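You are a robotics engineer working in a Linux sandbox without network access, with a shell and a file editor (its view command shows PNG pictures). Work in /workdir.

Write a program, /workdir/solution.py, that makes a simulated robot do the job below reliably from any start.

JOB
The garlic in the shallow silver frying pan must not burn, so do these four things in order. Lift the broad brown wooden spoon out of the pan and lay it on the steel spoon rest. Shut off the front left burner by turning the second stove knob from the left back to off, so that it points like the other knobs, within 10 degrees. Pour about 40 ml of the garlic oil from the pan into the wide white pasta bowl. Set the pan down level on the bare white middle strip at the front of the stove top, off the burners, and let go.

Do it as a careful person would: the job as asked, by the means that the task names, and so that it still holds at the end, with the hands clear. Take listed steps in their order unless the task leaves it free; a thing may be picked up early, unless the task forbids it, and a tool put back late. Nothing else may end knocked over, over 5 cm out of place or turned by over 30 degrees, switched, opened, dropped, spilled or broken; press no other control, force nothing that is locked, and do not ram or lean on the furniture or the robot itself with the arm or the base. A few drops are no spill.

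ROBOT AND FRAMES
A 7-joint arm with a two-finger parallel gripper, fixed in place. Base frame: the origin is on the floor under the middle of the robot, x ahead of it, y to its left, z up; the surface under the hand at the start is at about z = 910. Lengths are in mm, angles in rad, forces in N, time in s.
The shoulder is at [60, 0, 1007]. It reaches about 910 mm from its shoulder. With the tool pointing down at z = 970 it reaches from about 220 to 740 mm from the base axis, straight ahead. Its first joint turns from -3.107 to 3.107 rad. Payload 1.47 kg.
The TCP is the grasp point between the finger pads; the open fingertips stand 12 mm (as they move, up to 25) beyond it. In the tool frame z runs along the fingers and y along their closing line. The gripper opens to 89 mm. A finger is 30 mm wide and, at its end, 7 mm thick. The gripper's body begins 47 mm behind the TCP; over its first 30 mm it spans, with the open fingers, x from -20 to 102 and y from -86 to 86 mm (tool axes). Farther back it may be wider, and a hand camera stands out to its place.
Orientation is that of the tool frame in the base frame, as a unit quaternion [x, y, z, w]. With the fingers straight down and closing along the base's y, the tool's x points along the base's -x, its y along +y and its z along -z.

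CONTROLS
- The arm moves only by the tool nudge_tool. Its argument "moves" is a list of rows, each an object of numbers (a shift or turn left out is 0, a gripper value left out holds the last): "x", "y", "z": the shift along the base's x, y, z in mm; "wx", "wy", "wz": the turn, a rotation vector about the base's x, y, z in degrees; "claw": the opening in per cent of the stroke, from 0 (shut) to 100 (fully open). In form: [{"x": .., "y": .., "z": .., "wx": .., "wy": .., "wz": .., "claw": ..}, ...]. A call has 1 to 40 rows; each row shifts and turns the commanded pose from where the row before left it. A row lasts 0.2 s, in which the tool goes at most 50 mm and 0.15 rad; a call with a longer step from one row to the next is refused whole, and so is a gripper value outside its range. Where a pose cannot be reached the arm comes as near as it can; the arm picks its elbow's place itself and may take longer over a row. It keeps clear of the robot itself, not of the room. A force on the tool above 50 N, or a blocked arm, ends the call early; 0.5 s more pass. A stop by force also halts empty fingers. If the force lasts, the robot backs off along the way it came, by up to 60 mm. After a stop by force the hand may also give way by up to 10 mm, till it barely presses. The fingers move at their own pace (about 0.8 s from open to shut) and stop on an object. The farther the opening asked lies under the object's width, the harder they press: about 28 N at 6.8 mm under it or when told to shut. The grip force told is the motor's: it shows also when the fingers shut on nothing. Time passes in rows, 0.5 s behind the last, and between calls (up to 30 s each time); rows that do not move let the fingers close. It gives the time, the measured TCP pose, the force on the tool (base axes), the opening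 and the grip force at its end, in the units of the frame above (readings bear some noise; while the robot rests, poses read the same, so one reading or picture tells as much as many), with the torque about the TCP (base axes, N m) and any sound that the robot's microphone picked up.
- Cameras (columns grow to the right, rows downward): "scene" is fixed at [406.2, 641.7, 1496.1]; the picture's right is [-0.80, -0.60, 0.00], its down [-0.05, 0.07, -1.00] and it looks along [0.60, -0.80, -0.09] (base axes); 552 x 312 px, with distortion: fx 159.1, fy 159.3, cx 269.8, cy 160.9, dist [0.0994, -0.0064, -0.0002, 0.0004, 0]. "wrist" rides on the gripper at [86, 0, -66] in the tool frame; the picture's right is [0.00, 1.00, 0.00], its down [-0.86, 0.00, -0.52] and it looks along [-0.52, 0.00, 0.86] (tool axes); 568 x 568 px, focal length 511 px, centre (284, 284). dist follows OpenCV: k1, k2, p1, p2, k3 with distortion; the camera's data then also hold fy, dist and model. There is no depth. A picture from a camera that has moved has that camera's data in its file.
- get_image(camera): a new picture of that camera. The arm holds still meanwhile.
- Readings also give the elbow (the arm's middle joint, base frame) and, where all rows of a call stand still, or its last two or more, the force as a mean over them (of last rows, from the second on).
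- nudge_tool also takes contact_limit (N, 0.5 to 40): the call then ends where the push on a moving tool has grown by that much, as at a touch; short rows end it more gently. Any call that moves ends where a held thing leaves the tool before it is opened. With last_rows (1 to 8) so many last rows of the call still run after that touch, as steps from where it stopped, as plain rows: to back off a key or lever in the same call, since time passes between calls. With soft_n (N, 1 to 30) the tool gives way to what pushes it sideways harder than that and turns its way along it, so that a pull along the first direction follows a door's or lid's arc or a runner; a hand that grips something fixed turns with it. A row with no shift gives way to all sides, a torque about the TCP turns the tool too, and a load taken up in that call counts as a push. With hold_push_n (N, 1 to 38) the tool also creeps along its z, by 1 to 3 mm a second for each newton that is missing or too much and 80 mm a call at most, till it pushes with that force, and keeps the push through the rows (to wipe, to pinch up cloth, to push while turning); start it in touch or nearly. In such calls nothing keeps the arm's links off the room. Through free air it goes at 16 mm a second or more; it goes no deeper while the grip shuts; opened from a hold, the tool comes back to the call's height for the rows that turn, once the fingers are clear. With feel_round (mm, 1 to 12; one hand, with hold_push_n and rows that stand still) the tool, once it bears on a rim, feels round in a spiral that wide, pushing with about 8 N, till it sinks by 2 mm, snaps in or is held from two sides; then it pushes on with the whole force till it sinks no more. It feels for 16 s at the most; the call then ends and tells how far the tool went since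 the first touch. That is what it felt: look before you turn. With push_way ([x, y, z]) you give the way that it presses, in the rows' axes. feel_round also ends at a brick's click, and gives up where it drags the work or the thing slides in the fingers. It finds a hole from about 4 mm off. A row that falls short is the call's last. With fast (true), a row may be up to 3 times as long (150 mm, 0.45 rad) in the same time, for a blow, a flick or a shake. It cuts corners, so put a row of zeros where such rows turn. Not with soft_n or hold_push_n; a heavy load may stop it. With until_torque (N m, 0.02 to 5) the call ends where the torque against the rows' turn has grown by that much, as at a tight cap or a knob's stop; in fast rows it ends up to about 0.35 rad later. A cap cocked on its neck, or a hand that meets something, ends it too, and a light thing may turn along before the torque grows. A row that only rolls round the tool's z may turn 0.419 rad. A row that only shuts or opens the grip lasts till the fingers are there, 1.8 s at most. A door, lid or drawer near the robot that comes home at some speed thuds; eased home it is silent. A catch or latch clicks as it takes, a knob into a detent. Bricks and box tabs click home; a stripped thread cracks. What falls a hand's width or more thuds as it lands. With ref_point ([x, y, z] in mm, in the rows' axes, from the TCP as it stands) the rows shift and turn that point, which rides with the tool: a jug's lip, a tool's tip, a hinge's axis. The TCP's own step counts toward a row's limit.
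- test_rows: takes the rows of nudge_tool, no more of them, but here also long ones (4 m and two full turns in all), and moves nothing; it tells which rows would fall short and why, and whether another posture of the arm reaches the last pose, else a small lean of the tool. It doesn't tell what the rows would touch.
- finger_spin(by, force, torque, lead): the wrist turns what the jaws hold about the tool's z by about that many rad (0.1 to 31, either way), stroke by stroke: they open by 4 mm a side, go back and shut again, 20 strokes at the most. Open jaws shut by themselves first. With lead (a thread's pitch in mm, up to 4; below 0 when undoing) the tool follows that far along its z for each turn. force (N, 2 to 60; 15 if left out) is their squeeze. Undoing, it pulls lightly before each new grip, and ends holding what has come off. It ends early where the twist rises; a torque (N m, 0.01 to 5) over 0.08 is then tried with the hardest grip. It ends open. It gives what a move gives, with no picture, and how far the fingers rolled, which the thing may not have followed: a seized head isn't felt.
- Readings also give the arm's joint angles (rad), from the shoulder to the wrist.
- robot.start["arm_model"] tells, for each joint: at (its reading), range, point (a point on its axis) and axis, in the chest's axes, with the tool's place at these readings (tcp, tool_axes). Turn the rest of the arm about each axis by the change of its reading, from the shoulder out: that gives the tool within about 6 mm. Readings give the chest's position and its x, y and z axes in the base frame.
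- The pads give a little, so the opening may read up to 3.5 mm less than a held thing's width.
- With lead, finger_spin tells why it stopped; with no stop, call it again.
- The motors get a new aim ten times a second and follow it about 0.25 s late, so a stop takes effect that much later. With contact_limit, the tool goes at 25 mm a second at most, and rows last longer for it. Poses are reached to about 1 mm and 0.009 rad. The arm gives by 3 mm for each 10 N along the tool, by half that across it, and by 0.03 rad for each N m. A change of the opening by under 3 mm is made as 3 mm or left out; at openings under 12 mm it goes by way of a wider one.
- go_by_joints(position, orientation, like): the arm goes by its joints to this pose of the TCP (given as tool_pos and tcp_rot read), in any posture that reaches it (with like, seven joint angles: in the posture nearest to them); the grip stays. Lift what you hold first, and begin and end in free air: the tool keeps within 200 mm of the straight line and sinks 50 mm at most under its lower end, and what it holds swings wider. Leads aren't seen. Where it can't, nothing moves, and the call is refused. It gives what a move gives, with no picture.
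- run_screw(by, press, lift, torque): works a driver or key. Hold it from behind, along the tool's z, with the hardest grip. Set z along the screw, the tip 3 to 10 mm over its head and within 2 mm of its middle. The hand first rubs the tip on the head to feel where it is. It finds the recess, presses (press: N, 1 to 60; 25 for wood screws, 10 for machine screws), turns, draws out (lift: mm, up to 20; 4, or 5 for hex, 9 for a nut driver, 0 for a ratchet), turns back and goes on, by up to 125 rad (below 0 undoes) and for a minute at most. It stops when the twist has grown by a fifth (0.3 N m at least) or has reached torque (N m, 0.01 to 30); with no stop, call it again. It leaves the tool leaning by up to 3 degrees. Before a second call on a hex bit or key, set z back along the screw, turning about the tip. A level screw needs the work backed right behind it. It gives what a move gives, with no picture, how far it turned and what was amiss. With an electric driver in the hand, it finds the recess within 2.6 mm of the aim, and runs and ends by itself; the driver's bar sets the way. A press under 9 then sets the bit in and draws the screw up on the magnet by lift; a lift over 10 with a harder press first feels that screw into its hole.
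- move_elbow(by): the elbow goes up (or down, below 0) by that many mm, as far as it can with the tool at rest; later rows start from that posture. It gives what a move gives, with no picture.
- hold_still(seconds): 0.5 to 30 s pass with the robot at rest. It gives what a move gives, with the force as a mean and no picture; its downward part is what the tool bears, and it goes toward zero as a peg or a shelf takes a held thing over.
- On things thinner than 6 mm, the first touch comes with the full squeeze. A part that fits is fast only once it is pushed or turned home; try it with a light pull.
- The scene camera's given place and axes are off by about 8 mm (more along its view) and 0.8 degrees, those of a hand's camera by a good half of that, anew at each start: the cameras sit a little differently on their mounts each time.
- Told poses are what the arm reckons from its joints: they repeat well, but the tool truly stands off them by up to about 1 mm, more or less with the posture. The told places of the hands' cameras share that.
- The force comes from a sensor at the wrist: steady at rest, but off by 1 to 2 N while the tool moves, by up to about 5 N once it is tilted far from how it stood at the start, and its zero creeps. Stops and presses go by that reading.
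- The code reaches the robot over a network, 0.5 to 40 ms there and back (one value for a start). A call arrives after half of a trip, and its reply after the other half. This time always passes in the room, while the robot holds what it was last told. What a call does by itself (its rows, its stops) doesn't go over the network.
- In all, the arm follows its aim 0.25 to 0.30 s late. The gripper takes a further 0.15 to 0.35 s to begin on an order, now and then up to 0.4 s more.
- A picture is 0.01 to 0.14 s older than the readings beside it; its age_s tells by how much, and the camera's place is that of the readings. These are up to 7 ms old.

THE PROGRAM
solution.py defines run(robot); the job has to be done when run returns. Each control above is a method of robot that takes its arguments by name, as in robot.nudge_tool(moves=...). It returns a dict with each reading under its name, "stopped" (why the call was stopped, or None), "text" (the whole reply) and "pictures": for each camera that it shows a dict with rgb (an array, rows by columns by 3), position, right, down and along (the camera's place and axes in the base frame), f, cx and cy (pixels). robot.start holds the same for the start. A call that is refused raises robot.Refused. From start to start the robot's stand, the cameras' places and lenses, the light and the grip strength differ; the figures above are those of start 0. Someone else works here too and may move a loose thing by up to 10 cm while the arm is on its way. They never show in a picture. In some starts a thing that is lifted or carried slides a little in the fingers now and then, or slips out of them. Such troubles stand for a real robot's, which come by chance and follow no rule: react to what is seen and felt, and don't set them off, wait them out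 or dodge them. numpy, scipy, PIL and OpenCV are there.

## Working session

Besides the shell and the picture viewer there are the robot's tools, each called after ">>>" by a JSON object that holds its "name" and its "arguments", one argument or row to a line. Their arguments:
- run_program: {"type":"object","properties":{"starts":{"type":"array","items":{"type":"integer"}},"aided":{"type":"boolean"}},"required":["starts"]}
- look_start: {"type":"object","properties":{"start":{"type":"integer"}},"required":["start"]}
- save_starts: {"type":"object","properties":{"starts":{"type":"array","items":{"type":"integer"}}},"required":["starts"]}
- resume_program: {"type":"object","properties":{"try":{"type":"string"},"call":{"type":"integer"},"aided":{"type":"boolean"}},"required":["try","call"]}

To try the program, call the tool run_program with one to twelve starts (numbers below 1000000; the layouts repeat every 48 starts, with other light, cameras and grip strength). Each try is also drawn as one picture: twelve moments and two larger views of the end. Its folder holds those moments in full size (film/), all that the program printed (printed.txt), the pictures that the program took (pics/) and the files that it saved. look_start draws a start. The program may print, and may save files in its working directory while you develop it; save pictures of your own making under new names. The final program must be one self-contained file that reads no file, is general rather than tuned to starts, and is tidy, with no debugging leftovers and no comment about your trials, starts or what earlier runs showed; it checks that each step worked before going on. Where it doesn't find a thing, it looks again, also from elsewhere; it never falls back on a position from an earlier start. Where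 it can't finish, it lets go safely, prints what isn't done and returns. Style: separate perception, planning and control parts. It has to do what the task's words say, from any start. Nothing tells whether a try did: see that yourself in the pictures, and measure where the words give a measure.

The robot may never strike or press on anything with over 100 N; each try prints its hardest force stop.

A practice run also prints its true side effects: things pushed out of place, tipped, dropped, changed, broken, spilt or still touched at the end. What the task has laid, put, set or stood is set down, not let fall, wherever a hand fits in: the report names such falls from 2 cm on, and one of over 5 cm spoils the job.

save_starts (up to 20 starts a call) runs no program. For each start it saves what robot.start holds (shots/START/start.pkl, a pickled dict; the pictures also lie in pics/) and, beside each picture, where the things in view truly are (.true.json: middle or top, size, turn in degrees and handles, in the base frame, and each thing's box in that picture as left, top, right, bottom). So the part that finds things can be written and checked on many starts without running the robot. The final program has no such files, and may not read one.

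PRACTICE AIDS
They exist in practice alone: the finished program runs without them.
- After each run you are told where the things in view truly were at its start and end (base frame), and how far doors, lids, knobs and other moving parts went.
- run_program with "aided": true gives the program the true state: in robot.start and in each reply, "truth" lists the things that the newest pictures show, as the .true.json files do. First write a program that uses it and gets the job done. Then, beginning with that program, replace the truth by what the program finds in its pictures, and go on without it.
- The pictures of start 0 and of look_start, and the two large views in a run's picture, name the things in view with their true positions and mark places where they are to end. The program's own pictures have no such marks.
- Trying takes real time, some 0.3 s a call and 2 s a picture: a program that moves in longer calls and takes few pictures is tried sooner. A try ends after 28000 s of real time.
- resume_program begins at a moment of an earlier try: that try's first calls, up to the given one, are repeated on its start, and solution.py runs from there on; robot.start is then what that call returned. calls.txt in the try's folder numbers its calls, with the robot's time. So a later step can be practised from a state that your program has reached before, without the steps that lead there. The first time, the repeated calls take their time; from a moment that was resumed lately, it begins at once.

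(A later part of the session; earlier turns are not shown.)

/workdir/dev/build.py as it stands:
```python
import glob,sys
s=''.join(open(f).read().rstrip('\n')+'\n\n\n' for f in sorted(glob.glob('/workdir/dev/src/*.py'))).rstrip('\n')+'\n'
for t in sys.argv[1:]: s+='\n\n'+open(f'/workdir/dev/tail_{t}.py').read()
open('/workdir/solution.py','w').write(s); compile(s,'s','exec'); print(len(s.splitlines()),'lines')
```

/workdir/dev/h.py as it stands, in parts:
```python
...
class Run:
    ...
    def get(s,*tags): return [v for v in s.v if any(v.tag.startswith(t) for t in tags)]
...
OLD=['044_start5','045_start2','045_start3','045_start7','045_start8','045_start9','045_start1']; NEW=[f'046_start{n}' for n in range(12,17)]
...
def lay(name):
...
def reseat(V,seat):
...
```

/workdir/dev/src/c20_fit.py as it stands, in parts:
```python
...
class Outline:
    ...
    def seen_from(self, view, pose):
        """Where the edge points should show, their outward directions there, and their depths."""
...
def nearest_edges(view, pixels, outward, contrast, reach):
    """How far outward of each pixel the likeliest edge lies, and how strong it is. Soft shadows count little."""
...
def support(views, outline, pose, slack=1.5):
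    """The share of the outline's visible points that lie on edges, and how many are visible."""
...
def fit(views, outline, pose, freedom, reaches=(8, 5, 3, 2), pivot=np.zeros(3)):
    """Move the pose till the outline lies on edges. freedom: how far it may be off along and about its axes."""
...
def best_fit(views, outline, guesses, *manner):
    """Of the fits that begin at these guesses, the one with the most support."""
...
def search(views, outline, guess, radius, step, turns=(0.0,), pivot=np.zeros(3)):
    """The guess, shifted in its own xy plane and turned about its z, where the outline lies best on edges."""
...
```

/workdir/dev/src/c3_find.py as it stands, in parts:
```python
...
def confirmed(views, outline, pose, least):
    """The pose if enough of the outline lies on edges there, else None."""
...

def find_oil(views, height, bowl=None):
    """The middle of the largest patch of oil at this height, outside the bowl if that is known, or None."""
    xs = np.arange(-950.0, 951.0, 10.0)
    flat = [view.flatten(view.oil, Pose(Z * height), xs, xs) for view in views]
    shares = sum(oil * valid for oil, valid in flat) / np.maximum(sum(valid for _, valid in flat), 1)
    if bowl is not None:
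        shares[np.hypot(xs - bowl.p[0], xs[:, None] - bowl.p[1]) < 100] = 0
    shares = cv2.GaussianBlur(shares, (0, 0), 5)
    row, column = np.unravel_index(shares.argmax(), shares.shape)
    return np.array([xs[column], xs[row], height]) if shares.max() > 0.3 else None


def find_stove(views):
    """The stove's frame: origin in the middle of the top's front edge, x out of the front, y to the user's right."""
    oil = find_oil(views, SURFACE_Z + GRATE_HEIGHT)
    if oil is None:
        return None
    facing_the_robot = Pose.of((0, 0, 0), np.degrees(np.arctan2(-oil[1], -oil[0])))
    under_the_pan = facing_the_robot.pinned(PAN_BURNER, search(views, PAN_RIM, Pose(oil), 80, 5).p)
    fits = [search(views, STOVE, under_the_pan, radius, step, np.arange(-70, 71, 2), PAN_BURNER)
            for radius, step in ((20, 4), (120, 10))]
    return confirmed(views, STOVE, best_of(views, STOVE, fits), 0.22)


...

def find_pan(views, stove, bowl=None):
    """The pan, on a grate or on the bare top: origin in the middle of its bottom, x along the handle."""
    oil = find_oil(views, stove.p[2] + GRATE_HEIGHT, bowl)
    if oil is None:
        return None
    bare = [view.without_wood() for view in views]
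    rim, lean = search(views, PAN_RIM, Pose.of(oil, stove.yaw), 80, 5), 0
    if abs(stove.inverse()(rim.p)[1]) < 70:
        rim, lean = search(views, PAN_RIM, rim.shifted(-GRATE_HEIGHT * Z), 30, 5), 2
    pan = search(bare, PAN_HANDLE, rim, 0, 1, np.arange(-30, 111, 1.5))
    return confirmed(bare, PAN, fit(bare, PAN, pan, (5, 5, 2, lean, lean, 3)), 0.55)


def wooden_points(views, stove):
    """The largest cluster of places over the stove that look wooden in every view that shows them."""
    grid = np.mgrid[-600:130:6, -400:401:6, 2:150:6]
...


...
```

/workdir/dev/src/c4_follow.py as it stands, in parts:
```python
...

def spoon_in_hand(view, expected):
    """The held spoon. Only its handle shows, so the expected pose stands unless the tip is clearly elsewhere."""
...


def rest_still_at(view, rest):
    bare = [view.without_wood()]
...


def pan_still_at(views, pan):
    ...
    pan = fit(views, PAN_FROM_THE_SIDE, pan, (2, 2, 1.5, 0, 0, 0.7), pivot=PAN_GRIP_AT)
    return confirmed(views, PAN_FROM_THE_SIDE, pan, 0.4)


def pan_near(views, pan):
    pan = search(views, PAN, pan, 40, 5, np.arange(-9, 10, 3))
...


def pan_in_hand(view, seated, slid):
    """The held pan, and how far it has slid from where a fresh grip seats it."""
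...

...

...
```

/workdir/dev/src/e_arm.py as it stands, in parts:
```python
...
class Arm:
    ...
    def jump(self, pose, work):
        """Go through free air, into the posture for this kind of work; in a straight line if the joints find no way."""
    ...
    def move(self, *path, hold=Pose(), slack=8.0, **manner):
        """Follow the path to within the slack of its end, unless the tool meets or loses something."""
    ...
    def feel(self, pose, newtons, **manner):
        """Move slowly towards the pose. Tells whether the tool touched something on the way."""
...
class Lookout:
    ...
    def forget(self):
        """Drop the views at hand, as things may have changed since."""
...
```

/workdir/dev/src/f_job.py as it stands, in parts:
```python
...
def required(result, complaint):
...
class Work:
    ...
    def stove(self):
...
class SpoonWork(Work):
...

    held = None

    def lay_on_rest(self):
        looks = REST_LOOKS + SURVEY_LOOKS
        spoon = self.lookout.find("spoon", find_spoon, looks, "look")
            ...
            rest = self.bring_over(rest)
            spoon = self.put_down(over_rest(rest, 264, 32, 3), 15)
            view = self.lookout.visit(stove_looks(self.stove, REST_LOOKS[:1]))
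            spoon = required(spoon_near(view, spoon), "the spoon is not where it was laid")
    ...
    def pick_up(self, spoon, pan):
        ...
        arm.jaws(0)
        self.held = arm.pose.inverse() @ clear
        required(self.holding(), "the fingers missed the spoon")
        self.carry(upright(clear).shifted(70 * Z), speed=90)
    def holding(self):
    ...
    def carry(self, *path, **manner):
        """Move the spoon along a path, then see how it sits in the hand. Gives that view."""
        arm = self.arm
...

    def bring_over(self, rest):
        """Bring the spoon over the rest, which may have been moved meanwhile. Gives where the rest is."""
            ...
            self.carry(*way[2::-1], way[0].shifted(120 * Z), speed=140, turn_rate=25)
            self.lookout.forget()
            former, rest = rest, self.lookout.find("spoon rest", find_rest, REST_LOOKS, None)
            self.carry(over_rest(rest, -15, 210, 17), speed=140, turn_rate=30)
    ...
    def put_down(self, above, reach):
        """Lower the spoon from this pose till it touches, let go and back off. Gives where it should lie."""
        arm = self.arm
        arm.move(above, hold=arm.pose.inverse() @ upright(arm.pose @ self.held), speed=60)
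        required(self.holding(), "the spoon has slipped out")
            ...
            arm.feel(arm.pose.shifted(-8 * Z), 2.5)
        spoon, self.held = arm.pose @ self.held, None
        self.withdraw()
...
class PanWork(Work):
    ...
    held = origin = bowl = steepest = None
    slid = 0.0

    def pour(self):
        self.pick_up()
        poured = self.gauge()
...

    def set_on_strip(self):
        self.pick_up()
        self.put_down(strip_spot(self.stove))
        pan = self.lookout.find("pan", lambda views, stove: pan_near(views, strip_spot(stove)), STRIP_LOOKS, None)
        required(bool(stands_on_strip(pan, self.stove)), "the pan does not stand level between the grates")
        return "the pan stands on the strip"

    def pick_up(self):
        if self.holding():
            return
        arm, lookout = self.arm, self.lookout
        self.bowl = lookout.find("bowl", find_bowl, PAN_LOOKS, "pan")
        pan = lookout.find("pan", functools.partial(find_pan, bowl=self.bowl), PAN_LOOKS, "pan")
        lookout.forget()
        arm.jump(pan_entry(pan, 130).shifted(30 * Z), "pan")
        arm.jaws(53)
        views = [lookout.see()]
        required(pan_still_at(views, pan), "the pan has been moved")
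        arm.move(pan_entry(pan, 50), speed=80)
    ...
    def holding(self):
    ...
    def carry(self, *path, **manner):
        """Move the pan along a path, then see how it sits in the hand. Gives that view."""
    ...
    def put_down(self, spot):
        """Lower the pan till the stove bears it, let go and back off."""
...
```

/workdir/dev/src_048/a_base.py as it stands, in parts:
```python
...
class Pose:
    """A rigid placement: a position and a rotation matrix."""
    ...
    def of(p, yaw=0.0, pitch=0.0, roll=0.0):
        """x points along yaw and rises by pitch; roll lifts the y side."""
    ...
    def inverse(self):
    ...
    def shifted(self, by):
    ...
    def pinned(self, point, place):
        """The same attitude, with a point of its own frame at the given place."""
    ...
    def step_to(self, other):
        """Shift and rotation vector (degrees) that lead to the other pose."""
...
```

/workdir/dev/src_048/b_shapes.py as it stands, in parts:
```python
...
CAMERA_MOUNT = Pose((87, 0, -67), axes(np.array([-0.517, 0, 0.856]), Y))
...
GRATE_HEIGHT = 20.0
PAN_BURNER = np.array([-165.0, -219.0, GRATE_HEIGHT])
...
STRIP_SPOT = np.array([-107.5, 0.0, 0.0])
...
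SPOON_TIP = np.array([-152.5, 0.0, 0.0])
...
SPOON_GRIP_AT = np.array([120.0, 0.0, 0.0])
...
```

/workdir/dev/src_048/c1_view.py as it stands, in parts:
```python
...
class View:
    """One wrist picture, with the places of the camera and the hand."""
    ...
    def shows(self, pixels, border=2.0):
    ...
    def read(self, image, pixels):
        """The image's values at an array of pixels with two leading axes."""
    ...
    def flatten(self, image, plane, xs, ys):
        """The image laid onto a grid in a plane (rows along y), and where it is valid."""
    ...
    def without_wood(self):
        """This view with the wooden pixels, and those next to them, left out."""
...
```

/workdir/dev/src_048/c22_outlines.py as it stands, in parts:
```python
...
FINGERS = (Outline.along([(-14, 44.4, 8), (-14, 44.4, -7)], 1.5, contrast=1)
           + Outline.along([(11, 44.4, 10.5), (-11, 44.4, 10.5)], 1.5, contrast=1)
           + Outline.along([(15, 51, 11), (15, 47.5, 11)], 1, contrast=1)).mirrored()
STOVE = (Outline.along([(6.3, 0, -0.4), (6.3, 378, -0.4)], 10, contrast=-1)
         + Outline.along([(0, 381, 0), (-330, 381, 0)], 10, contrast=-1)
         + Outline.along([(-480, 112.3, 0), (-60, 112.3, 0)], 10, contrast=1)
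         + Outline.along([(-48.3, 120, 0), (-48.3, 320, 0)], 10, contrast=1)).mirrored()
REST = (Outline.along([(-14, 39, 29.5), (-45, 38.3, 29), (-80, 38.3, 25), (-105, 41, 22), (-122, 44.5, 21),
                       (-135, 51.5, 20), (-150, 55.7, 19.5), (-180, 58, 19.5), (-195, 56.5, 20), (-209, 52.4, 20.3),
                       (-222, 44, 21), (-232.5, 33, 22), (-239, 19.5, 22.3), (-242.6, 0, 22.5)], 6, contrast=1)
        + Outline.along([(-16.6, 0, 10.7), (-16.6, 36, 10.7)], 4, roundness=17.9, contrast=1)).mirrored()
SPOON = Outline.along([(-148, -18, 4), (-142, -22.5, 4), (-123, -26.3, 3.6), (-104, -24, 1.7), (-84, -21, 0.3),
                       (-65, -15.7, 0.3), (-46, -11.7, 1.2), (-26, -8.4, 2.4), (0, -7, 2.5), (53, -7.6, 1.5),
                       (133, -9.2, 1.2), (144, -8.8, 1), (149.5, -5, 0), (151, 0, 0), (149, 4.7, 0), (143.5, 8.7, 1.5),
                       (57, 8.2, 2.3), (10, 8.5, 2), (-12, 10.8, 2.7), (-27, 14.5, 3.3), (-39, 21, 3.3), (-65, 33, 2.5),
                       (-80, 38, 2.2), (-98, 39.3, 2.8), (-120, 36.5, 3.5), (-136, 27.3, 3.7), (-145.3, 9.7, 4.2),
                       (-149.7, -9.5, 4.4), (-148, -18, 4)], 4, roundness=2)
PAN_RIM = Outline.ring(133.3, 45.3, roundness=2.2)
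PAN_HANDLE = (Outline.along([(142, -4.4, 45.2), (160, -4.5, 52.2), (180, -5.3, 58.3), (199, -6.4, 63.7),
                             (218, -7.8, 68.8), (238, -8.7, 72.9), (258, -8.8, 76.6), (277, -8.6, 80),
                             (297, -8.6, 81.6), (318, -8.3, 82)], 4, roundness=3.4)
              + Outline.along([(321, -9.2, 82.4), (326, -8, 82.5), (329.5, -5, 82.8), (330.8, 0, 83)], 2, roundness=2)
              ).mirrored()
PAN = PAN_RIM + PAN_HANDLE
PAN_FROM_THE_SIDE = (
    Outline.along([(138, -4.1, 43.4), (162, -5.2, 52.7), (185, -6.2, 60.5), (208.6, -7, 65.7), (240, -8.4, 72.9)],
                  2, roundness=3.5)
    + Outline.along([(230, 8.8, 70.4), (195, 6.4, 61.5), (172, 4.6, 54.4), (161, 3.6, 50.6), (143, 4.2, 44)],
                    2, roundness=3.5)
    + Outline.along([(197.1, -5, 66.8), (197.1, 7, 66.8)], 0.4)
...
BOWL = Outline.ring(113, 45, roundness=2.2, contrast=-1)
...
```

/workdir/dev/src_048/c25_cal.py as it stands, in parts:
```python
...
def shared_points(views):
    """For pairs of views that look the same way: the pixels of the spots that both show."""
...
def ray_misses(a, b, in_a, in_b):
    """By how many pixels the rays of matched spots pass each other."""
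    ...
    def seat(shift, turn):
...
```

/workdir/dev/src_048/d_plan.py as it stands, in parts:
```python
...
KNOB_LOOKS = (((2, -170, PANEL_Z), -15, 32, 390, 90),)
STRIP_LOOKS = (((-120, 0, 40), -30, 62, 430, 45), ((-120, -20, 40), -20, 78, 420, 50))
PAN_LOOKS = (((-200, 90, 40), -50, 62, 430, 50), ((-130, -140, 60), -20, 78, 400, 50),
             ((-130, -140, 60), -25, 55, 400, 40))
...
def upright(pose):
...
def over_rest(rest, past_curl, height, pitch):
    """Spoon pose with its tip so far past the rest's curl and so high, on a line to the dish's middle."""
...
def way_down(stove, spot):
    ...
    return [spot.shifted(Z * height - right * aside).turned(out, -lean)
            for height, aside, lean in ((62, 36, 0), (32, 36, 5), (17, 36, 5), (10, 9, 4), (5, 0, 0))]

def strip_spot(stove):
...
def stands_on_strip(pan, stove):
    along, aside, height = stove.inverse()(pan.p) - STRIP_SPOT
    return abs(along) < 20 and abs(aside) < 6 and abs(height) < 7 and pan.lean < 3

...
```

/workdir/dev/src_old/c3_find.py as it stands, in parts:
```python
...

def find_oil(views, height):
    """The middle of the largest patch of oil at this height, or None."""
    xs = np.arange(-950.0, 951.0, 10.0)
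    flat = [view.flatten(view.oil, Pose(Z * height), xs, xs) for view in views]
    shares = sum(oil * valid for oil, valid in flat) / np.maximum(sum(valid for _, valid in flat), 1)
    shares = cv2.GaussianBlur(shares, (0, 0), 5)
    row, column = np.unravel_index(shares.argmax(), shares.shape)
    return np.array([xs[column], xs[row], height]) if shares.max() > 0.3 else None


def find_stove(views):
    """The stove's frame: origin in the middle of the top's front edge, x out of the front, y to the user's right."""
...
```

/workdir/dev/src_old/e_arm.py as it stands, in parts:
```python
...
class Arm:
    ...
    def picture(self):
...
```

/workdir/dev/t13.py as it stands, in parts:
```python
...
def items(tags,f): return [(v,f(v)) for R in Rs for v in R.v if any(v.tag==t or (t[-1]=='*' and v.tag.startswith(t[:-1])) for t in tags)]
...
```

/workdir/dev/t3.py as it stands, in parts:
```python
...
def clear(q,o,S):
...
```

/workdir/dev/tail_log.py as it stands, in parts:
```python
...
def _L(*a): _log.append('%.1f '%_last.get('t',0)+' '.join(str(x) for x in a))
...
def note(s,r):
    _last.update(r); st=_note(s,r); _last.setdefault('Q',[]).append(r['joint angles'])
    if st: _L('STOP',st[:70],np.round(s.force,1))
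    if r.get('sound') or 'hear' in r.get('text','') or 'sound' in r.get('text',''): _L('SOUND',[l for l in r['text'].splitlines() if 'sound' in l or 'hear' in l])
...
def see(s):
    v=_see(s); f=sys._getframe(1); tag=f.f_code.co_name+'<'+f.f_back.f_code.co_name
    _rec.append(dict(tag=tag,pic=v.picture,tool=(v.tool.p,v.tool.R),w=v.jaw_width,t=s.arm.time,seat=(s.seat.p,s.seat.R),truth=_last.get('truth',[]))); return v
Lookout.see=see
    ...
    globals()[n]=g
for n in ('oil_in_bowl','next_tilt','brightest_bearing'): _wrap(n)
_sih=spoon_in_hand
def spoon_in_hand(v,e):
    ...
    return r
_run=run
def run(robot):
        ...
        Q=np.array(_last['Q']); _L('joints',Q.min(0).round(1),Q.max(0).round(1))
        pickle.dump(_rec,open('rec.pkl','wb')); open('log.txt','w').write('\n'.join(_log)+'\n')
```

```bash
cd /workdir/dev; cat > ed.py <<'E'
def sub(f,a,b):
    s=open('/workdir/dev/src/'+f).read(); assert s.count(a)==1,(f,a,s.count(a)); open('/workdir/dev/src/'+f,'w').write(s.replace(a,b))
def cut(f,a,b,new):
    s=open('/workdir/dev/src/'+f).read(); assert s.count(a)==1,(f,a,s.count(a)); i=s.index(a); j=s.index(b,i) if b else len(s)
    open('/workdir/dev/src/'+f,'w').write(s[:i]+new+s[j:])
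E
python3 - <<'E'
from ed import *
cut('c3_find.py','def find_oil(','def find_stove','''def find_oil(views, height):
    """The middle of the largest patch of oil at this height, or None."""
    xs = np.arange(-950.0, 951.0, 10.0)
    flat = [view.flatten(view.oil, Pose(Z * height), xs, xs) for view in views]
    shares = sum(oil * valid for oil, valid in flat) / np.maximum(sum(valid for _, valid in flat), 1)
    shares = cv2.GaussianBlur(shares, (0, 0), 5)
    row, column = np.unravel_index(shares.argmax(), shares.shape)
    return np.array([xs[column], xs[row], height]) if shares.max() > 0.3 else None


''')
cut('c3_find.py','def find_pan(','def wooden_points','''def find_pan(views, stove, near=PAN_BURNER):
    """The pan, level on a grate or perhaps leaning on the strip: origin mid-bottom, x along the handle."""
    along, aside, _ = stove.inverse()(search(views, PAN_RIM, stove @ Pose(near), 126, 6).p)
    height, lean = (0.0, 4) if abs(aside) < 70 else (GRATE_HEIGHT, 0)
    rim = search(views, PAN_RIM, stove @ Pose((along, aside, height)), 24, 4)
    rim = fit(views, PAN_RIM, rim, (4, 4, lean, lean, lean, 0), (14, 9, 6, 4, 3, 2))
    bare = [view.without_wood() for view in views]
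    pan = search(bare, PAN_HANDLE, rim, 0, 1, np.arange(-30, 111, 1.5))
    pan = fit(bare, PAN, pan, (5, 5, 2, lean, lean, 3))
    return confirmed(bare, PAN_HANDLE, pan, 0.4) and confirmed(bare, PAN_RIM, pan, 0.5)


''')
cut('c4_follow.py','def pan_near(','def pan_in_hand','')
cut('c4_follow.py','def spoon_in_hand(','def rest_still_at','''def spoon_sag(view, gripped):
    """By how much at least the held spoon's tip hangs lower than it was gripped. Only its handle shows."""
    guesses = [gripped @ Pose.of((0, 0, 0), pitch=droop).pinned(SPOON_GRIP_AT, SPOON_GRIP_AT - (2, 0, lower))
               for droop in (0, 6, 12, 18, 26) for lower in (1, 12)]
    spoon = best_fit([view], SPOON, guesses, (1, 1, 5, 1, 3, 1), (12, 8, 5, 3, 2), SPOON_GRIP_AT)
    if confirmed([view], SPOON, spoon, 0.55) is None:
        return 0.0
    return max(0.0, -gripped.inverse()(spoon(SPOON_TIP))[2] - 18)


''')
sub('c4_follow.py','return confirmed(views, PAN_FROM_THE_SIDE, pan, 0.4)','return confirmed(views, PAN_FROM_THE_SIDE, pan, 0.42)')
sub('f_job.py','''    held = None

    def lay_on_rest''','''    held = None
    sag = 0.0

    def lay_on_rest''')
sub('f_job.py','''            spoon = self.put_down(over_rest(rest, 264, 32, 3), 15)
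''','''            spoon = self.put_down(over_rest(rest, 264, 32, 3), 23)
''')
sub('f_job.py','''        self.held = arm.pose.inverse() @ clear
''','''        self.held, self.sag = arm.pose.inverse() @ clear, 0.0
''')
cut('f_job.py','''        """Move the spoon along a path''','    def bring_over','''        """Move the spoon along a path, higher by as much as its tip sags, then look at it. Gives that view."""
        arm = self.arm
        hold = arm.pose.inverse() @ upright(arm.pose @ self.held)
        arm.move(*(pose.shifted(self.sag * Z) for pose in path), hold=hold, **manner)
        required(self.holding(), "the spoon has slipped out")
        view = self.lookout.see()
        self.sag = max(self.sag, spoon_sag(view, arm.pose @ self.held))
        return view

''')
cut('f_job.py','''        arm.move(above, hold=arm''','''        spoon, self.held = arm.pose @''','''        self.carry(above, speed=60)
        arm.feel(arm.pose.shifted(-(reach + self.sag) * Z), 2.5)
''')
sub('d_plan.py','((62, 36, 0), (32, 36, 5), (17, 36, 5), (10, 9, 4), (5, 0, 0))','((62, 54, 0), (34, 54, 5), (19, 50, 5), (17, 30, 5), (10, 9, 4), (5, 0, 0))')
sub('d_plan.py','abs(aside) < 6 and','abs(aside) < 14 and')
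sub('d_plan.py','STRIP_LOOKS = (((-120, 0, 40), -30, 62, 430, 45), ((-120, -20, 40), -20, 78, 420, 50))','STRIP_LOOKS = (((-60, 20, 50), -55, 56, 430, 40), ((-50, 30, 50), -35, 78, 430, 40))')
cut('f_job.py','    def set_on_strip','''        lookout.forget()
        arm.jump(pan_entry''','''    def set_on_strip(self):
        self.pick_up()
        self.on_strip = True
        self.put_down(strip_spot(self.stove))
        required(bool(stands_on_strip(self.find(), self.stove)), "the pan does not stand level between the grates")
        return "the pan stands on the strip"

    def find(self):
        if self.on_strip:
            return self.lookout.find("pan", functools.partial(find_pan, near=STRIP_SPOT), STRIP_LOOKS, None)
        self.bowl = self.lookout.find("bowl", find_bowl, PAN_LOOKS, "pan")
        return self.lookout.find("pan", find_pan, PAN_LOOKS, "pan")

    def pick_up(self):
        if self.holding():
            return
        arm, lookout, pan = self.arm, self.lookout, self.find()
''')
sub('f_job.py','''    slid = 0.0

''','''    slid = 0.0
    on_strip = False

''')
s=open('tail_log.py').read()
i=s.index('_sih=spoon_in_hand'); j=s.index('_run=run')
s=s[:i]+s[j:]
s=s.replace("'brightest_bearing')","'brightest_bearing','spoon_sag')").replace("truth=_last.get('truth',[]))","truth=_last.get('truth',[]),F=_last['ft_force'],M=_last['moment'])")
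s=s.replace("    if st: _L(","    _last.setdefault('C',[]).append((r['t'],s.pose.p,s.pose.R,r['ft_force'],r['moment'],r['gripper_width'],len(_rec)))\n    if st: _L(")
s=s.replace("pickle.dump(_rec,","pickle.dump(_last['C'],open('calls.pkl','wb')); pickle.dump(_rec,")
open('tail_log.py','w').write(s)
E
cat > t43.py <<'E'
from h import *
import h
LOG=[]; _c=confirmed
def conf(v,o,p,l):
    LOG.append('%.2f/%d'%support(v,o,p)); return _c(v,o,p,l)
h.confirmed=conf
def err(p,t):
    L=' '.join(LOG); LOG.clear()
    if p is None: return 'None '+L
    s,r=t.step_to(p); return '%s %s %s'%(s,r,L)
for n in (sys.argv[1:] or ['048_start101','048_start100']+['049_start10%d'%i for i in range(1,7)]+NEW+OLD[:6]):
    R=Run(n); S=[v for v in R.v if v.tag[:4] in('scan','surv') or v.tag.endswith(('survey','look_over'))]; L=lay(n)
    print(n,err(find_pan(S[-5:],L['stove']),L['pan']),end=' | ')
    k=[i for i,v in enumerate(R.v) if v.tag.startswith('pick_up') and v.jaw_width>50]
    V=R.get('pan0','pan1')+[w for w in R.v if w.tag=='bowl'] or R.v[k[0]-3:k[0]]
    print(err(find_pan(V,L['stove']),L['pan']))
E
python3 t43.py
```

```text
048_start101 [ 1.4  3.8 -0.4] [0.  0.  0.2] 0.84/394 0.73/370 | None 0.94/278 0.47/292
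048_start100 [-0.  -0.5  0.1] [ 0.   0.  -0.2] 0.89/272 0.86/399 | [-0.  -0.9  0.5] [ 0.   0.  -0.3] 0.94/242 0.76/310
049_start101 [1.2 3.9 1. ] [0.  0.  0.4] 0.90/284 0.65/391 | None 0.84/256 0.46/310
049_start102 [ 0.5  0.8 -0. ] [ 0.   0.  -0.1] 0.88/250 0.89/390 | [-0.1  0.7 -0. ] [ 0.   0.  -0.1] 0.92/242 0.79/293
049_start103 [-0.7 -0.8 -0.1] [ 0.   0.  -0.3] 0.91/256 0.91/399 | [-1.2 -1.2  0.1] [ 0.   0.  -0.4] 0.84/243 0.81/310
049_start104 [-1.3 -3.8 -2. ] [ 0.   0.  -0.9] 0.88/269 0.75/394 | [-1.7 -4.4  0.3] [ 0.   0.  -1.1] 0.78/249 0.71/310
049_start105 [-0.5 -0.5 -1. ] [ 0.   0.  -0.4] 0.87/288 0.89/396 | [-1.6 -0.8 -0. ] [ 0.   0.  -0.6] 0.86/245 0.72/311
049_start106 [ 0.5  0.1 -0.1] [ 0.   0.  -0.1] 0.90/304 0.86/387 | [ 0.2 -0.5  0.5] [ 0.   0.  -0.3] 0.90/247 0.77/310
046_start12 [ 1.7  0.5 -1.3] [0. 0. 0.] 0.81/277 0.86/379 | [ 1.6  1.9 -0.8] [0.  0.  0.7] 0.86/258 0.74/308
046_start13 [-0.6 -0.5  2.3] [ 0.   0.  -0.3] 0.89/265 0.84/392 | [-1.  -1.   1.5] [ 0.   0.  -0.6] 0.91/243 0.73/311
046_start14 [-0.9 -2.   0.2] [ 0.   0.  -0.4] 0.87/263 0.84/383 | [-0.8 -1.8  0.7] [ 0.   0.  -0.4] 0.83/240 0.75/308
046_start15 [-2.2  0.1 -1.6] [ 0.   0.  -0.7] 0.89/275 0.76/384 | [-2.3  2.7 -0.6] [0.  0.  1.6] 0.83/251 0.72/309
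046_start16 [-1.2 -0.4  0.3] [ 0.   0.  -0.1] 0.85/279 0.85/390 | [-1.4 -0.6  0.2] [ 0.   0.  -0.1] 0.85/240 0.82/310
044_start5 [-0.4 -2.6  1. ] [ 0.   0.  -0.5] 0.87/289 0.88/392 | [-1.1 -0.9  0.2] [0.  0.  0.4] 0.95/189 0.79/305
045_start2 [ 3.5  1.5 -0. ] [0.  0.  0.6] 0.92/281 0.62/383 | [ 3.4 -0.1  1.4] [0.  0.  0.4] 0.95/232 0.83/309
045_start3 [-1.  -1.7 -0. ] [ 0.   0.  -0.3] 0.90/293 0.84/392 | [-0.6 -1.7 -0.3] [ 0.   0.  -0.3] 0.93/238 0.82/309
045_start7 [ 1.3 -0.9 -0.4] [ 0.   0.  -0.2] 0.87/277 0.84/344 | [ 11.7 -12.9   0.1] [ 0.  0. -4.] 0.87/204 0.79/311
045_start8 [-1.9 -1.3 -0.1] [ 0.   0.  -0.4] 0.94/312 0.89/395 | [-2.4 -1.5 -0.6] [ 0.   0.  -0.5] 0.91/230 0.85/315
045_start9 [-0.4  0.5 -0.2] [ 0.   0.  -0.3] 0.87/290 0.88/392 | [-0.3  0.3 -0.6] [ 0.   0.  -0.3] 0.88/230 0.83/313
```

```bash
cd /workdir/dev; cat > t44.py <<'E'
from h import *
def cal_true(V,T,seat,f=False):
    x=np.zeros(7); f0=[v.focal for v in V]
    def app(x):
        reseat(V,seat@Pose(x[:3],Rotation.from_rotvec(x[3:6]/1000).as_matrix()))
        for v,ff in zip(V,f0): v.focal=ff*(1+x[6]/1000*f)
    O=[(PAN,T['pan']),(BOWL,T['bowl']),(REST,T['rest'])]
    for reach in (10,6,4,3,2):
        app(x); D=[]
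        for v in V:
            for o,p in O:
                px,out,dep=o.seen_from(v,p); sh=v.shows(px)
                if sh.sum()<5: continue
                g,s=nearest_edges(v,px[sh],out[sh],o.contrast[sh],reach); D.append((v,o,p,sh,px[sh]+out[sh]*g[:,None],out[sh],np.clip((s-.04)/.08,0,1)))
        def res(x):
            app(x); return np.concatenate([((o.seen_from(v,p)[0][sh]-tg)*out).sum(1)*w for v,o,p,sh,tg,out,w in D]+[x/20])
        x=least_squares(res,x,loss='cauchy',f_scale=reach/4).x
    app(x); return x
for n in sys.argv[1:]:
    R=Run(n); T=lay(n); S=[v for v in R.v if v.tag.endswith(('survey','look_over'))]; k=[i for i,v in enumerate(R.v) if v.tag.startswith('pick_up') and v.jaw_width>50]
    P=R.v[k[0]-3:k[0]]; V=S+P
    print(n,{k:v for k,v in V[0].picture.items() if k in('f','cx','cy','dist','fy')},'seat',R.seat.p,Rotation.from_matrix(R.seat.R).as_rotvec()*1000)
    for f in (False,True):
        x=cal_true(V,T,R.seat,f); print('  corr',x,'supp',*['%.2f'%support(V,o,T[k])[0] for o,k in((PAN,'pan'),(BOWL,'bowl'),(REST,'rest'))],'per view',*['%.2f'%support([v],PAN_RIM,T['pan'])[0] for v in V])
        print('     sift',*['%.1f'%np.median(m[np.abs(m)<3]) for m in [ray_misses(*p) for p in shared_points(S)] if (np.abs(m)<3).sum()>30])
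        for v in V: v.focal=v.picture['f']
E
python3 t44.py 049_start101 049_start104 049_start103 049_start106
```

```text
049_start101 {'f': 510.9, 'cx': 284.0, 'cy': 284.0} seat [ 1.8 -1.1  4.5] [ 2.2 -8.  -8.4]
  corr [-1.1  0.3 -0.6  5.2 10.2  3.3  0. ] supp 0.68 0.78 0.50 per view 0.00 0.74 0.77 0.45 0.46 0.92 0.63 0.73 0.66 0.23
     sift 0.3 0.6 -0.8 0.0 -0.5 1.0 -0.1 -1.3 -0.6
  corr [-1.5  1.7 -9.4  8.5 10.9  2.5 20. ] supp 0.70 0.69 0.53 per view 0.00 0.76 0.61 0.59 0.53 0.94 0.61 1.00 0.88 0.25
     sift 0.4 0.6 -0.7 0.0 -0.5 0.8 -0.7 -1.2 -0.6
049_start104 {'f': 510.9, 'cx': 284.0, 'cy': 284.0} seat [ 0.9 -1.3 -6. ] [-7.2  2.9 16.4]
  corr [ -0.7  -1.    0.4  -1.3  -4.3 -11.8   0. ] supp 0.77 0.77 0.53 per view 0.00 0.44 0.75 0.70 0.71 0.90 0.86 0.41 0.72 0.66
     sift 0.9 1.5 0.1 -0.0 -0.1 0.2 0.4
  corr [ -0.7  -0.3  -3.3   0.2  -4.2 -12.    9.2] supp 0.76 0.78 0.53 per view 0.00 0.55 0.69 0.70 0.79 0.90 0.81 0.59 0.71 0.64
     sift 1.0 1.5 0.0 0.0 -0.1 0.2 0.5
049_start103 {'f': 510.9, 'cx': 284.0, 'cy': 284.0} seat [ 0.7  2.4 -4.7] [ 3.2 -2.1 -6.2]
  corr [-1.5 -0.2 -0.5 -0.1  2.  -3.5  0. ] supp 0.84 0.82 0.59 per view 0.00 0.86 0.74 0.80 0.76 0.95 0.91 0.83 0.85 0.65
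     sift 0.3 0.3 0.3 -0.2 0.2 0.1 0.1
  corr [-1.4 -0.1 -2.9  0.3  2.  -3.4  5.6] supp 0.85 0.81 0.61 per view 0.00 0.86 0.74 0.80 0.80 0.95 0.90 0.90 0.86 0.73
     sift 0.3 0.4 0.3 -0.2 0.2 0.1 0.1
049_start106 {'f': 510.9, 'cx': 284.0, 'cy': 284.0} seat [ 3.2 -2.4  6.4] [16.2 -1.2  4.4]
  corr [ 0.5  0.2  0.1  0.4 -0.1  0.   0. ] supp 0.82 0.79 0.57 per view 0.00 0.85 0.68 0.86 0.78 0.86 0.86 0.63 0.81 0.63
     sift -0.3 -0.0 0.1 -0.1 0.1 0.3 -0.2 -0.1
  corr [ 0.3  0.6 -2.6  1.4  0.4 -0.1  6.2] supp 0.81 0.79 0.58 per view 0.00 0.84 0.68 0.86 0.83 0.87 0.88 0.57 0.79 0.63
     sift -0.2 0.0 0.1 -0.1 0.0 0.2 -0.2 -0.0
```

```bash
cd /workdir/dev; cat > t45.py <<'E'
from h import *
exec(open('t44.py').read().split('for n in sys.argv')[0].split('\n',1)[1])
for n in sys.argv[1:]:
    R=Run(n); T=lay(n); S=[v for v in R.v if v.tag.endswith(('survey','look_over'))]; k=[i for i,v in enumerate(R.v) if v.tag.startswith('pick_up') and v.jaw_width>50]
    P=R.v[k[0]-3:k[0]]; V=S+P
    print(n,[v.picture.get('age_s') for v in V])
    x=cal_true(V,T,R.seat); seat=R.seat@Pose(x[:3],Rotation.from_rotvec(x[3:6]/1000).as_matrix())
    for v in V[1:]:
        m=v.tool.inverse()@v.told
        rim=fit([v],PAN,T['pan'],(5,5,5,0,0,1)); b=fit([v],BOWL,T['bowl'],(5,5,5,0,0,0))
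        print('  ',(rim.p-T['pan'].p)@v.camera.R,'%.2f/%d'%support([v],PAN,rim),(b.p-T['bowl'].p)@v.camera.R,'%.2f/%d'%support([v],BOWL,b),'mount',m.p,Rotation.from_matrix(CAMERA_MOUNT.R.T@m.R).as_rotvec()*1000)
E
python3 t45.py 049_start101 049_start104 049_start106
```

```text
049_start101 [0.042, 0.045, 0.036, 0.029, 0.041, 0.034, 0.037, 0.019, 0.023, 0.026]
   [-0.3 -0.2  0.2] 0.86/194 [ 0.6 -0.7  0.8] 1.00/57 mount [ 87.    0.4 -66.6] [-1.2  0.4  0.9]
   [-0.9 -0.8 -0.5] 0.80/125 [ 0.7 -0.1  1.4] 0.84/101 mount [ 86.8   0.4 -66.7] [-0.1  0.3  1. ]
   [ 0.6 -1.7  0.4] 0.95/22 [ 1.5 -0.2 -0. ] 1.00/22 mount [ 87.2   0.3 -66.3] [-1.   0.5  1. ]
   [ 2.  -0.6  1.4] 0.86/181 [ 1.9 -0.8 -0.6] 1.00/32 mount [ 86.9   0.5 -66.3] [-1.6 -1.3  0.1]
   [ 0.3 -0.1 -0.3] 0.94/212 [0. 0. 0.] 0.00/0 mount [ 86.8   0.5 -67. ] [ 0.  -0.4  1.5]
   [-1.3 -1.9 -2.2] 0.81/200 [-0.2 -0.6  0.4] 0.20/4 mount [ 86.9  -0.2 -66.8] [-0.1  0.4  0.2]
   [ 0.9  0.9 -2.1] 0.85/134 [0.4 1.1 1.7] 0.94/118 mount [ 86.5   0.8 -66.6] [-1.8 -0.4  0.5]
   [0.6 0.8 0.7] 0.87/213 [ 0.7  0.3 -0.4] 0.20/4 mount [ 86.6   0.3 -66.7] [ 0.1 -1.6  0. ]
   [2.2 0.8 2.3] 0.83/219 [ 2.5 -0.2 -0.8] 0.30/6 mount [ 86.8   0.6 -66.4] [-2.3  0.3  1.2]
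049_start104 [0.098, 0.117, 0.098, 0.1, 0.124, 0.126, 0.117, 0.119, 0.121, 0.122]
   [-1.8  0.4  0.5] 0.88/197 [-0.7 -1.  -0.5] 1.00/52 mount [ 87.3  -0.4 -66.3] [ 0.3  0.4 -0.6]
   [-1.1 -1.3 -0.5] 0.70/105 [ 0.4 -0.1  0.5] 0.84/98 mount [ 87.3  -0.1 -66.7] [ 1.6 -0.1  1.4]
   [-0.2  0.1 -0.1] 0.70/18 [-0.  -0.6  0.2] 1.00/20 mount [ 87.3  -0.6 -66. ] [-0.8  0.3 -2. ]
   [-0.1 -0.8  0.5] 0.89/178 [ 0.6 -1.6 -0.1] 1.00/29 mount [ 87.1  -0.4 -66.4] [1.8 0.8 0.8]
   [ 0.4 -0.3 -0.5] 0.93/214 [0. 0. 0.] 0.00/0 mount [ 87.4  -0.4 -66.2] [-1.3  1.8 -1. ]
   [ 0.5 -0.1  1.7] 0.81/206 [ 0.4  0.  -0.1] 0.30/6 mount [ 87.6  -0.3 -66.3] [0.5 1.7 0.4]
   [ 1.4 -0.6 -2.3] 0.90/115 [ 1.4  0.5 -0.9] 0.93/118 mount [ 87.    0.1 -66.5] [1.1 1.5 0.6]
   [ 0.8 -0.2 -1. ] 0.86/217 [ 1.6  0.4 -0.8] 0.20/4 mount [ 87.4  -0.  -66.4] [1.9 0.4 0.3]
   [ 1.3 -0.5  0.4] 0.84/225 [ 2.3 -0.4 -0.6] 0.35/7 mount [ 87.6   0.2 -66.3] [ 0.2  1.8 -0.5]
049_start106 [0.034, 0.019, 0.027, 0.049, 0.045, 0.018, 0.049, 0.027, 0.049, 0.038]
   [-0.4 -0.2  0.7] 0.84/208 [ 0.5 -0.5 -0. ] 1.00/49 mount [ 87.4  -0.5 -66.9] [ 0.4 -0.1 -1.7]
   [-1.6 -0.5 -0.9] 0.82/128 [ 0.3 -0.2  0.1] 0.78/104 mount [ 87.2  -0.3 -67. ] [-0.3 -0.6 -0. ]
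   [-0.   0.2 -0. ] 0.82/22 [ 0.  -0.7  0.4] 1.00/24 mount [ 87.2  -0.7 -66.5] [-0.  -1.1 -0. ]
   [ 0.3 -0.2 -0.1] 0.88/183 [ 0.5 -1.3 -0.2] 1.00/33 mount [ 87.1  -0.4 -66.5] [-1.1  0.8 -0.7]
   [ 0.  -0.2  0.5] 0.91/215 [0. 0. 0.] 0.00/0 mount [ 87.1  -0.4 -66.6] [0.5 0.7 1.2]
   [ 0.3 -0.5  0.7] 0.78/201 [-0.1 -0.2  0.1] 0.10/2 mount [ 87.6  -0.3 -66. ] [-1.6  1.2 -0.2]
   [ 2.1 -1.2 -2. ] 0.85/134 [ 1.3 -0.5 -0. ] 0.94/103 mount [ 87.2   0.1 -66.7] [ 0.6  0.4 -1.2]
   [ 0.6 -0.4 -0.1] 0.84/210 [ 0.7  0.2 -0.4] 0.10/2 mount [ 87.7  -0.2 -66.7] [-0.3  0.1 -1. ]
   [ 1.1 -1.   0.2] 0.83/215 [ 1.6 -0.1 -0.5] 0.20/4 mount [ 87.6   0.3 -66.4] [-0.2 -0.7 -0.8]
```

```bash
cd /workdir/dev; cat > t46.py <<'E'
from h import *
import h
ALL=['048_start100']+['049_start10%d'%i for i in range(1,7)]+NEW+OLD[:6]
def cal(views,pairs,mode,sv=2.0,sp=8.0,st=0.5):
    first = views[0]
    brightest = dict(first.picture, rgb=np.max([view.rgb for view in views], axis=0))
    fingers = View(brightest, first.tool, first.jaw_width, Pose()); fingers.clear[:] = 255
    pivot = CAMERA_MOUNT.inverse()(np.zeros(3))
    def seat(shift, turn):
        pose = Pose(R=Rotation.from_rotvec(turn[:3] / 1000).as_matrix()).pinned(pivot, pivot + shift)
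        for view in views + [fingers]: view.camera = view.told @ pose
        if len(turn)>3:
            for view,own in zip(views,turn[3:].reshape(len(views),-1)):
                view.camera=view.camera@Pose(own[3:]*st if len(own)>3 else (0,0,0),Rotation.from_rotvec(own[:3]*sv/1000).as_matrix())
        return pose
    def misses(turn, shift, pairs):
        seat(shift, turn)
        return np.concatenate([ray_misses(*pair) for pair in pairs] + [turn[:3]*(1/20 if mode==0 else 0.4/sp),0.4*turn[3:]])
    shift, turn = np.zeros(3), np.zeros(3+len(views)*mode)
    for bound, reaches in ((16.0, (60, 40, 20, 10, 5, 3)), (4.0, (8, 4, 2)), (2.0, (4, 2))):
        seen = fit([fingers], FINGERS, first.tool, (12, 12, 12, 1, 0, 0), reaches)
        shift = shift - (seen.p - first.tool.p) @ first.told.R
        seat(shift, turn)
        near = [np.abs(ray_misses(*pair)) < bound for pair in pairs]
        kept = [(a, b, in_a[keep], in_b[keep]) for (a, b, in_a, in_b), keep in zip(pairs, near)]
        turn = least_squares(misses, turn, args=(shift, kept), loss="soft_l1" if mode else 'cauchy', f_scale=max(bound/6,0.5 if mode else 0),ftol=1e-4).x
    return seat(shift, turn[:3])
E={}
for n in ALL:
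    R=Run(n); T=lay(n); S=[v for v in R.v if v.tag[:4] in('scan','surv') or v.tag.endswith(('survey','look_over'))][-7:]
    reseat(S,Pose()); pairs=shared_points(S); o=[]
    for name,kw in (('old',dict(mode=0)),('rot',dict(mode=3)),('both',dict(mode=6,sv=1.5))):
        t=time.process_time(); s=cal(S,pairs,**kw); t=time.process_time()-t; reseat(S,s)
        e=np.array([fit(S[2:],ol,T[k],(6,6,6*(k=='pan'),0,0,1.5*(k!='bowl')),(10,7,5,3,2)).p-T[k].p for k,ol in (('stove',STOVE),('pan',PAN),('bowl',BOWL),('rest',REST))])
        E.setdefault(name,[]).append(e); o.append('%s %.1f (%.1fs)'%(Rotation.from_matrix(s.R).as_rotvec()*1000,np.linalg.norm(e,axis=1).mean(),t))
    print(n,*o,flush=True)
for k,e in E.items(): e=np.array(e); print(k,np.sqrt((e**2).mean(0)).ravel(),e.std(0).ravel(),np.abs(e).max())
E
python3 t46.py
```

```text
048_start100 [ 2.8 11.5  7.5] 0.7 (0.1s) [-10.9   1.8   8.2] 5.9 (2.0s) [2.  3.3 2.9] 2.8 (4.5s)
049_start101 [ 2.2 -7.9 -8.4] 3.9 (0.1s) [ 15.9  -6.4 -10. ] 3.4 (2.0s) [  4.6  -4.9 -10.9] 2.9 (3.9s)
049_start102 [-0.9  6.8 -6.8] 1.2 (0.1s) [-1.9  9.8 -5.2] 1.2 (2.1s) [-3.9  4.8 -9.2] 2.7 (4.2s)
049_start103 [ 3.2 -2.1 -6.2] 0.7 (0.1s) [ -6.6 -14.    5.2] 4.3 (2.0s) [ 0.6 -4.8  2.5] 1.9 (4.1s)
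049_start104 [-7.2  2.9 16.4] 2.6 (0.1s) [-2.4 -5.6  6.3] 1.6 (1.8s) [-5.3  6.4  7.5] 2.6 (5.6s)
049_start105 [-5.8  3.9  1.1] 1.4 (0.1s) [-5.7  0.3 -3. ] 1.5 (1.5s) [-5.4  0.2  5. ] 1.8 (3.1s)
049_start106 [16.2 -1.2  4.4] 0.8 (0.1s) [15.  -4.1  1. ] 1.8 (1.4s) [15.4 -0.3  6.9] 0.8 (4.1s)
046_start12 [  2.5   0.5 -10.7] 2.0 (0.1s) [-0.2 -2.  -8.7] 2.8 (1.8s) [-13.2   2.6  -2.9] 6.4 (4.1s)
046_start13 [  4.7   7.2 -10.5] 1.3 (0.1s) [ -3.2   1.6 -12. ] 3.2 (2.0s) [  1.1   8.7 -10.7] 1.8 (5.3s)
046_start14 [9.2 2.7 3.1] 1.4 (0.1s) [ 5.9 -7.9 -0.6] 2.5 (1.5s) [  7.  -12.5  -2.3] 3.8 (3.8s)
046_start15 [-9.7 10.   0.6] 3.1 (0.1s) [-4.8  1.9 -8.3] 2.0 (1.7s) [ -2.6   3.4 -13.2] 1.6 (4.3s)
046_start16 [ 0.2  0.6 -2.4] 1.5 (0.1s) [ 2.2 -5.5 -1.1] 1.2 (1.9s) [-2.7 -3.6 -3.2] 1.5 (4.2s)
044_start5 [-5.8  1.3  3.1] 1.4 (0.1s) [-5.5  3.6  4.5] 2.0 (1.9s) [ 2.   4.8 17.5] 4.6 (3.6s)
045_start2 [ 10.6  -0.2 -10.5] 3.5 (0.1s) [ 7.4 -1.2 15.5] 2.8 (1.8s) [5.3 2.5 7.9] 2.0 (5.0s)
045_start3 [-2.8  3.2 -0.9] 1.5 (0.1s) [-2.4  2.9 -1.6] 1.4 (1.8s) [-3.6  2.2 -2.3] 0.9 (5.0s)
045_start7 [-2.6 -5.1 -2.5] 1.5 (0.1s) [-6.8 -8.3 -0.7] 2.8 (2.1s) [ -9.2 -11.8   1.1] 4.1 (4.3s)
045_start8 [10.   2.4 -4.5] 1.6 (0.1s) [ 9.6  2.5 -5.9] 1.6 (1.7s) [10.1 -0.2 -6.5] 1.0 (4.8s)
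045_start9 [-2.6 -4.2 -1.9] 1.5 (0.1s) [-1.9 -0.9 -5.5] 1.2 (1.4s) [-0.9 -3.  -0.5] 1.2 (4.2s)
old [0.9 1.3 0.  1.3 1.7 1.1 1.3 1.3 0.  1.9 1.6 0. ] [0.9 1.1 0.  1.3 1.6 1.1 1.2 1.3 0.  1.9 1.4 0. ] 4.540366985520279
rot [1.5 2.3 0.  1.4 2.  1.5 1.4 1.9 0.  1.6 2.7 0. ] [1.1 1.8 0.  1.3 1.9 1.5 1.2 1.8 0.  1.3 2.2 0. ] 7.873062314753497
both [1.3 2.3 0.  1.3 2.5 1.9 1.6 1.8 0.  2.3 2.5 0. ] [1.2 1.8 0.  1.3 2.5 1.8 1.6 1.7 0.  2.2 2.1 0. ] 6.954908448834544
```

```bash
cd /workdir/dev; python3 - <<'E'
from ed import *
sub('c3_find.py','confirmed(bare, PAN_HANDLE, pan, 0.4) and confirmed(bare, PAN_RIM, pan, 0.5)','confirmed(bare, PAN_HANDLE, pan, 0.55) and confirmed(bare, PAN_RIM, pan, 0.33)')
E
python3 build.py log
```

```text
1381 lines
```

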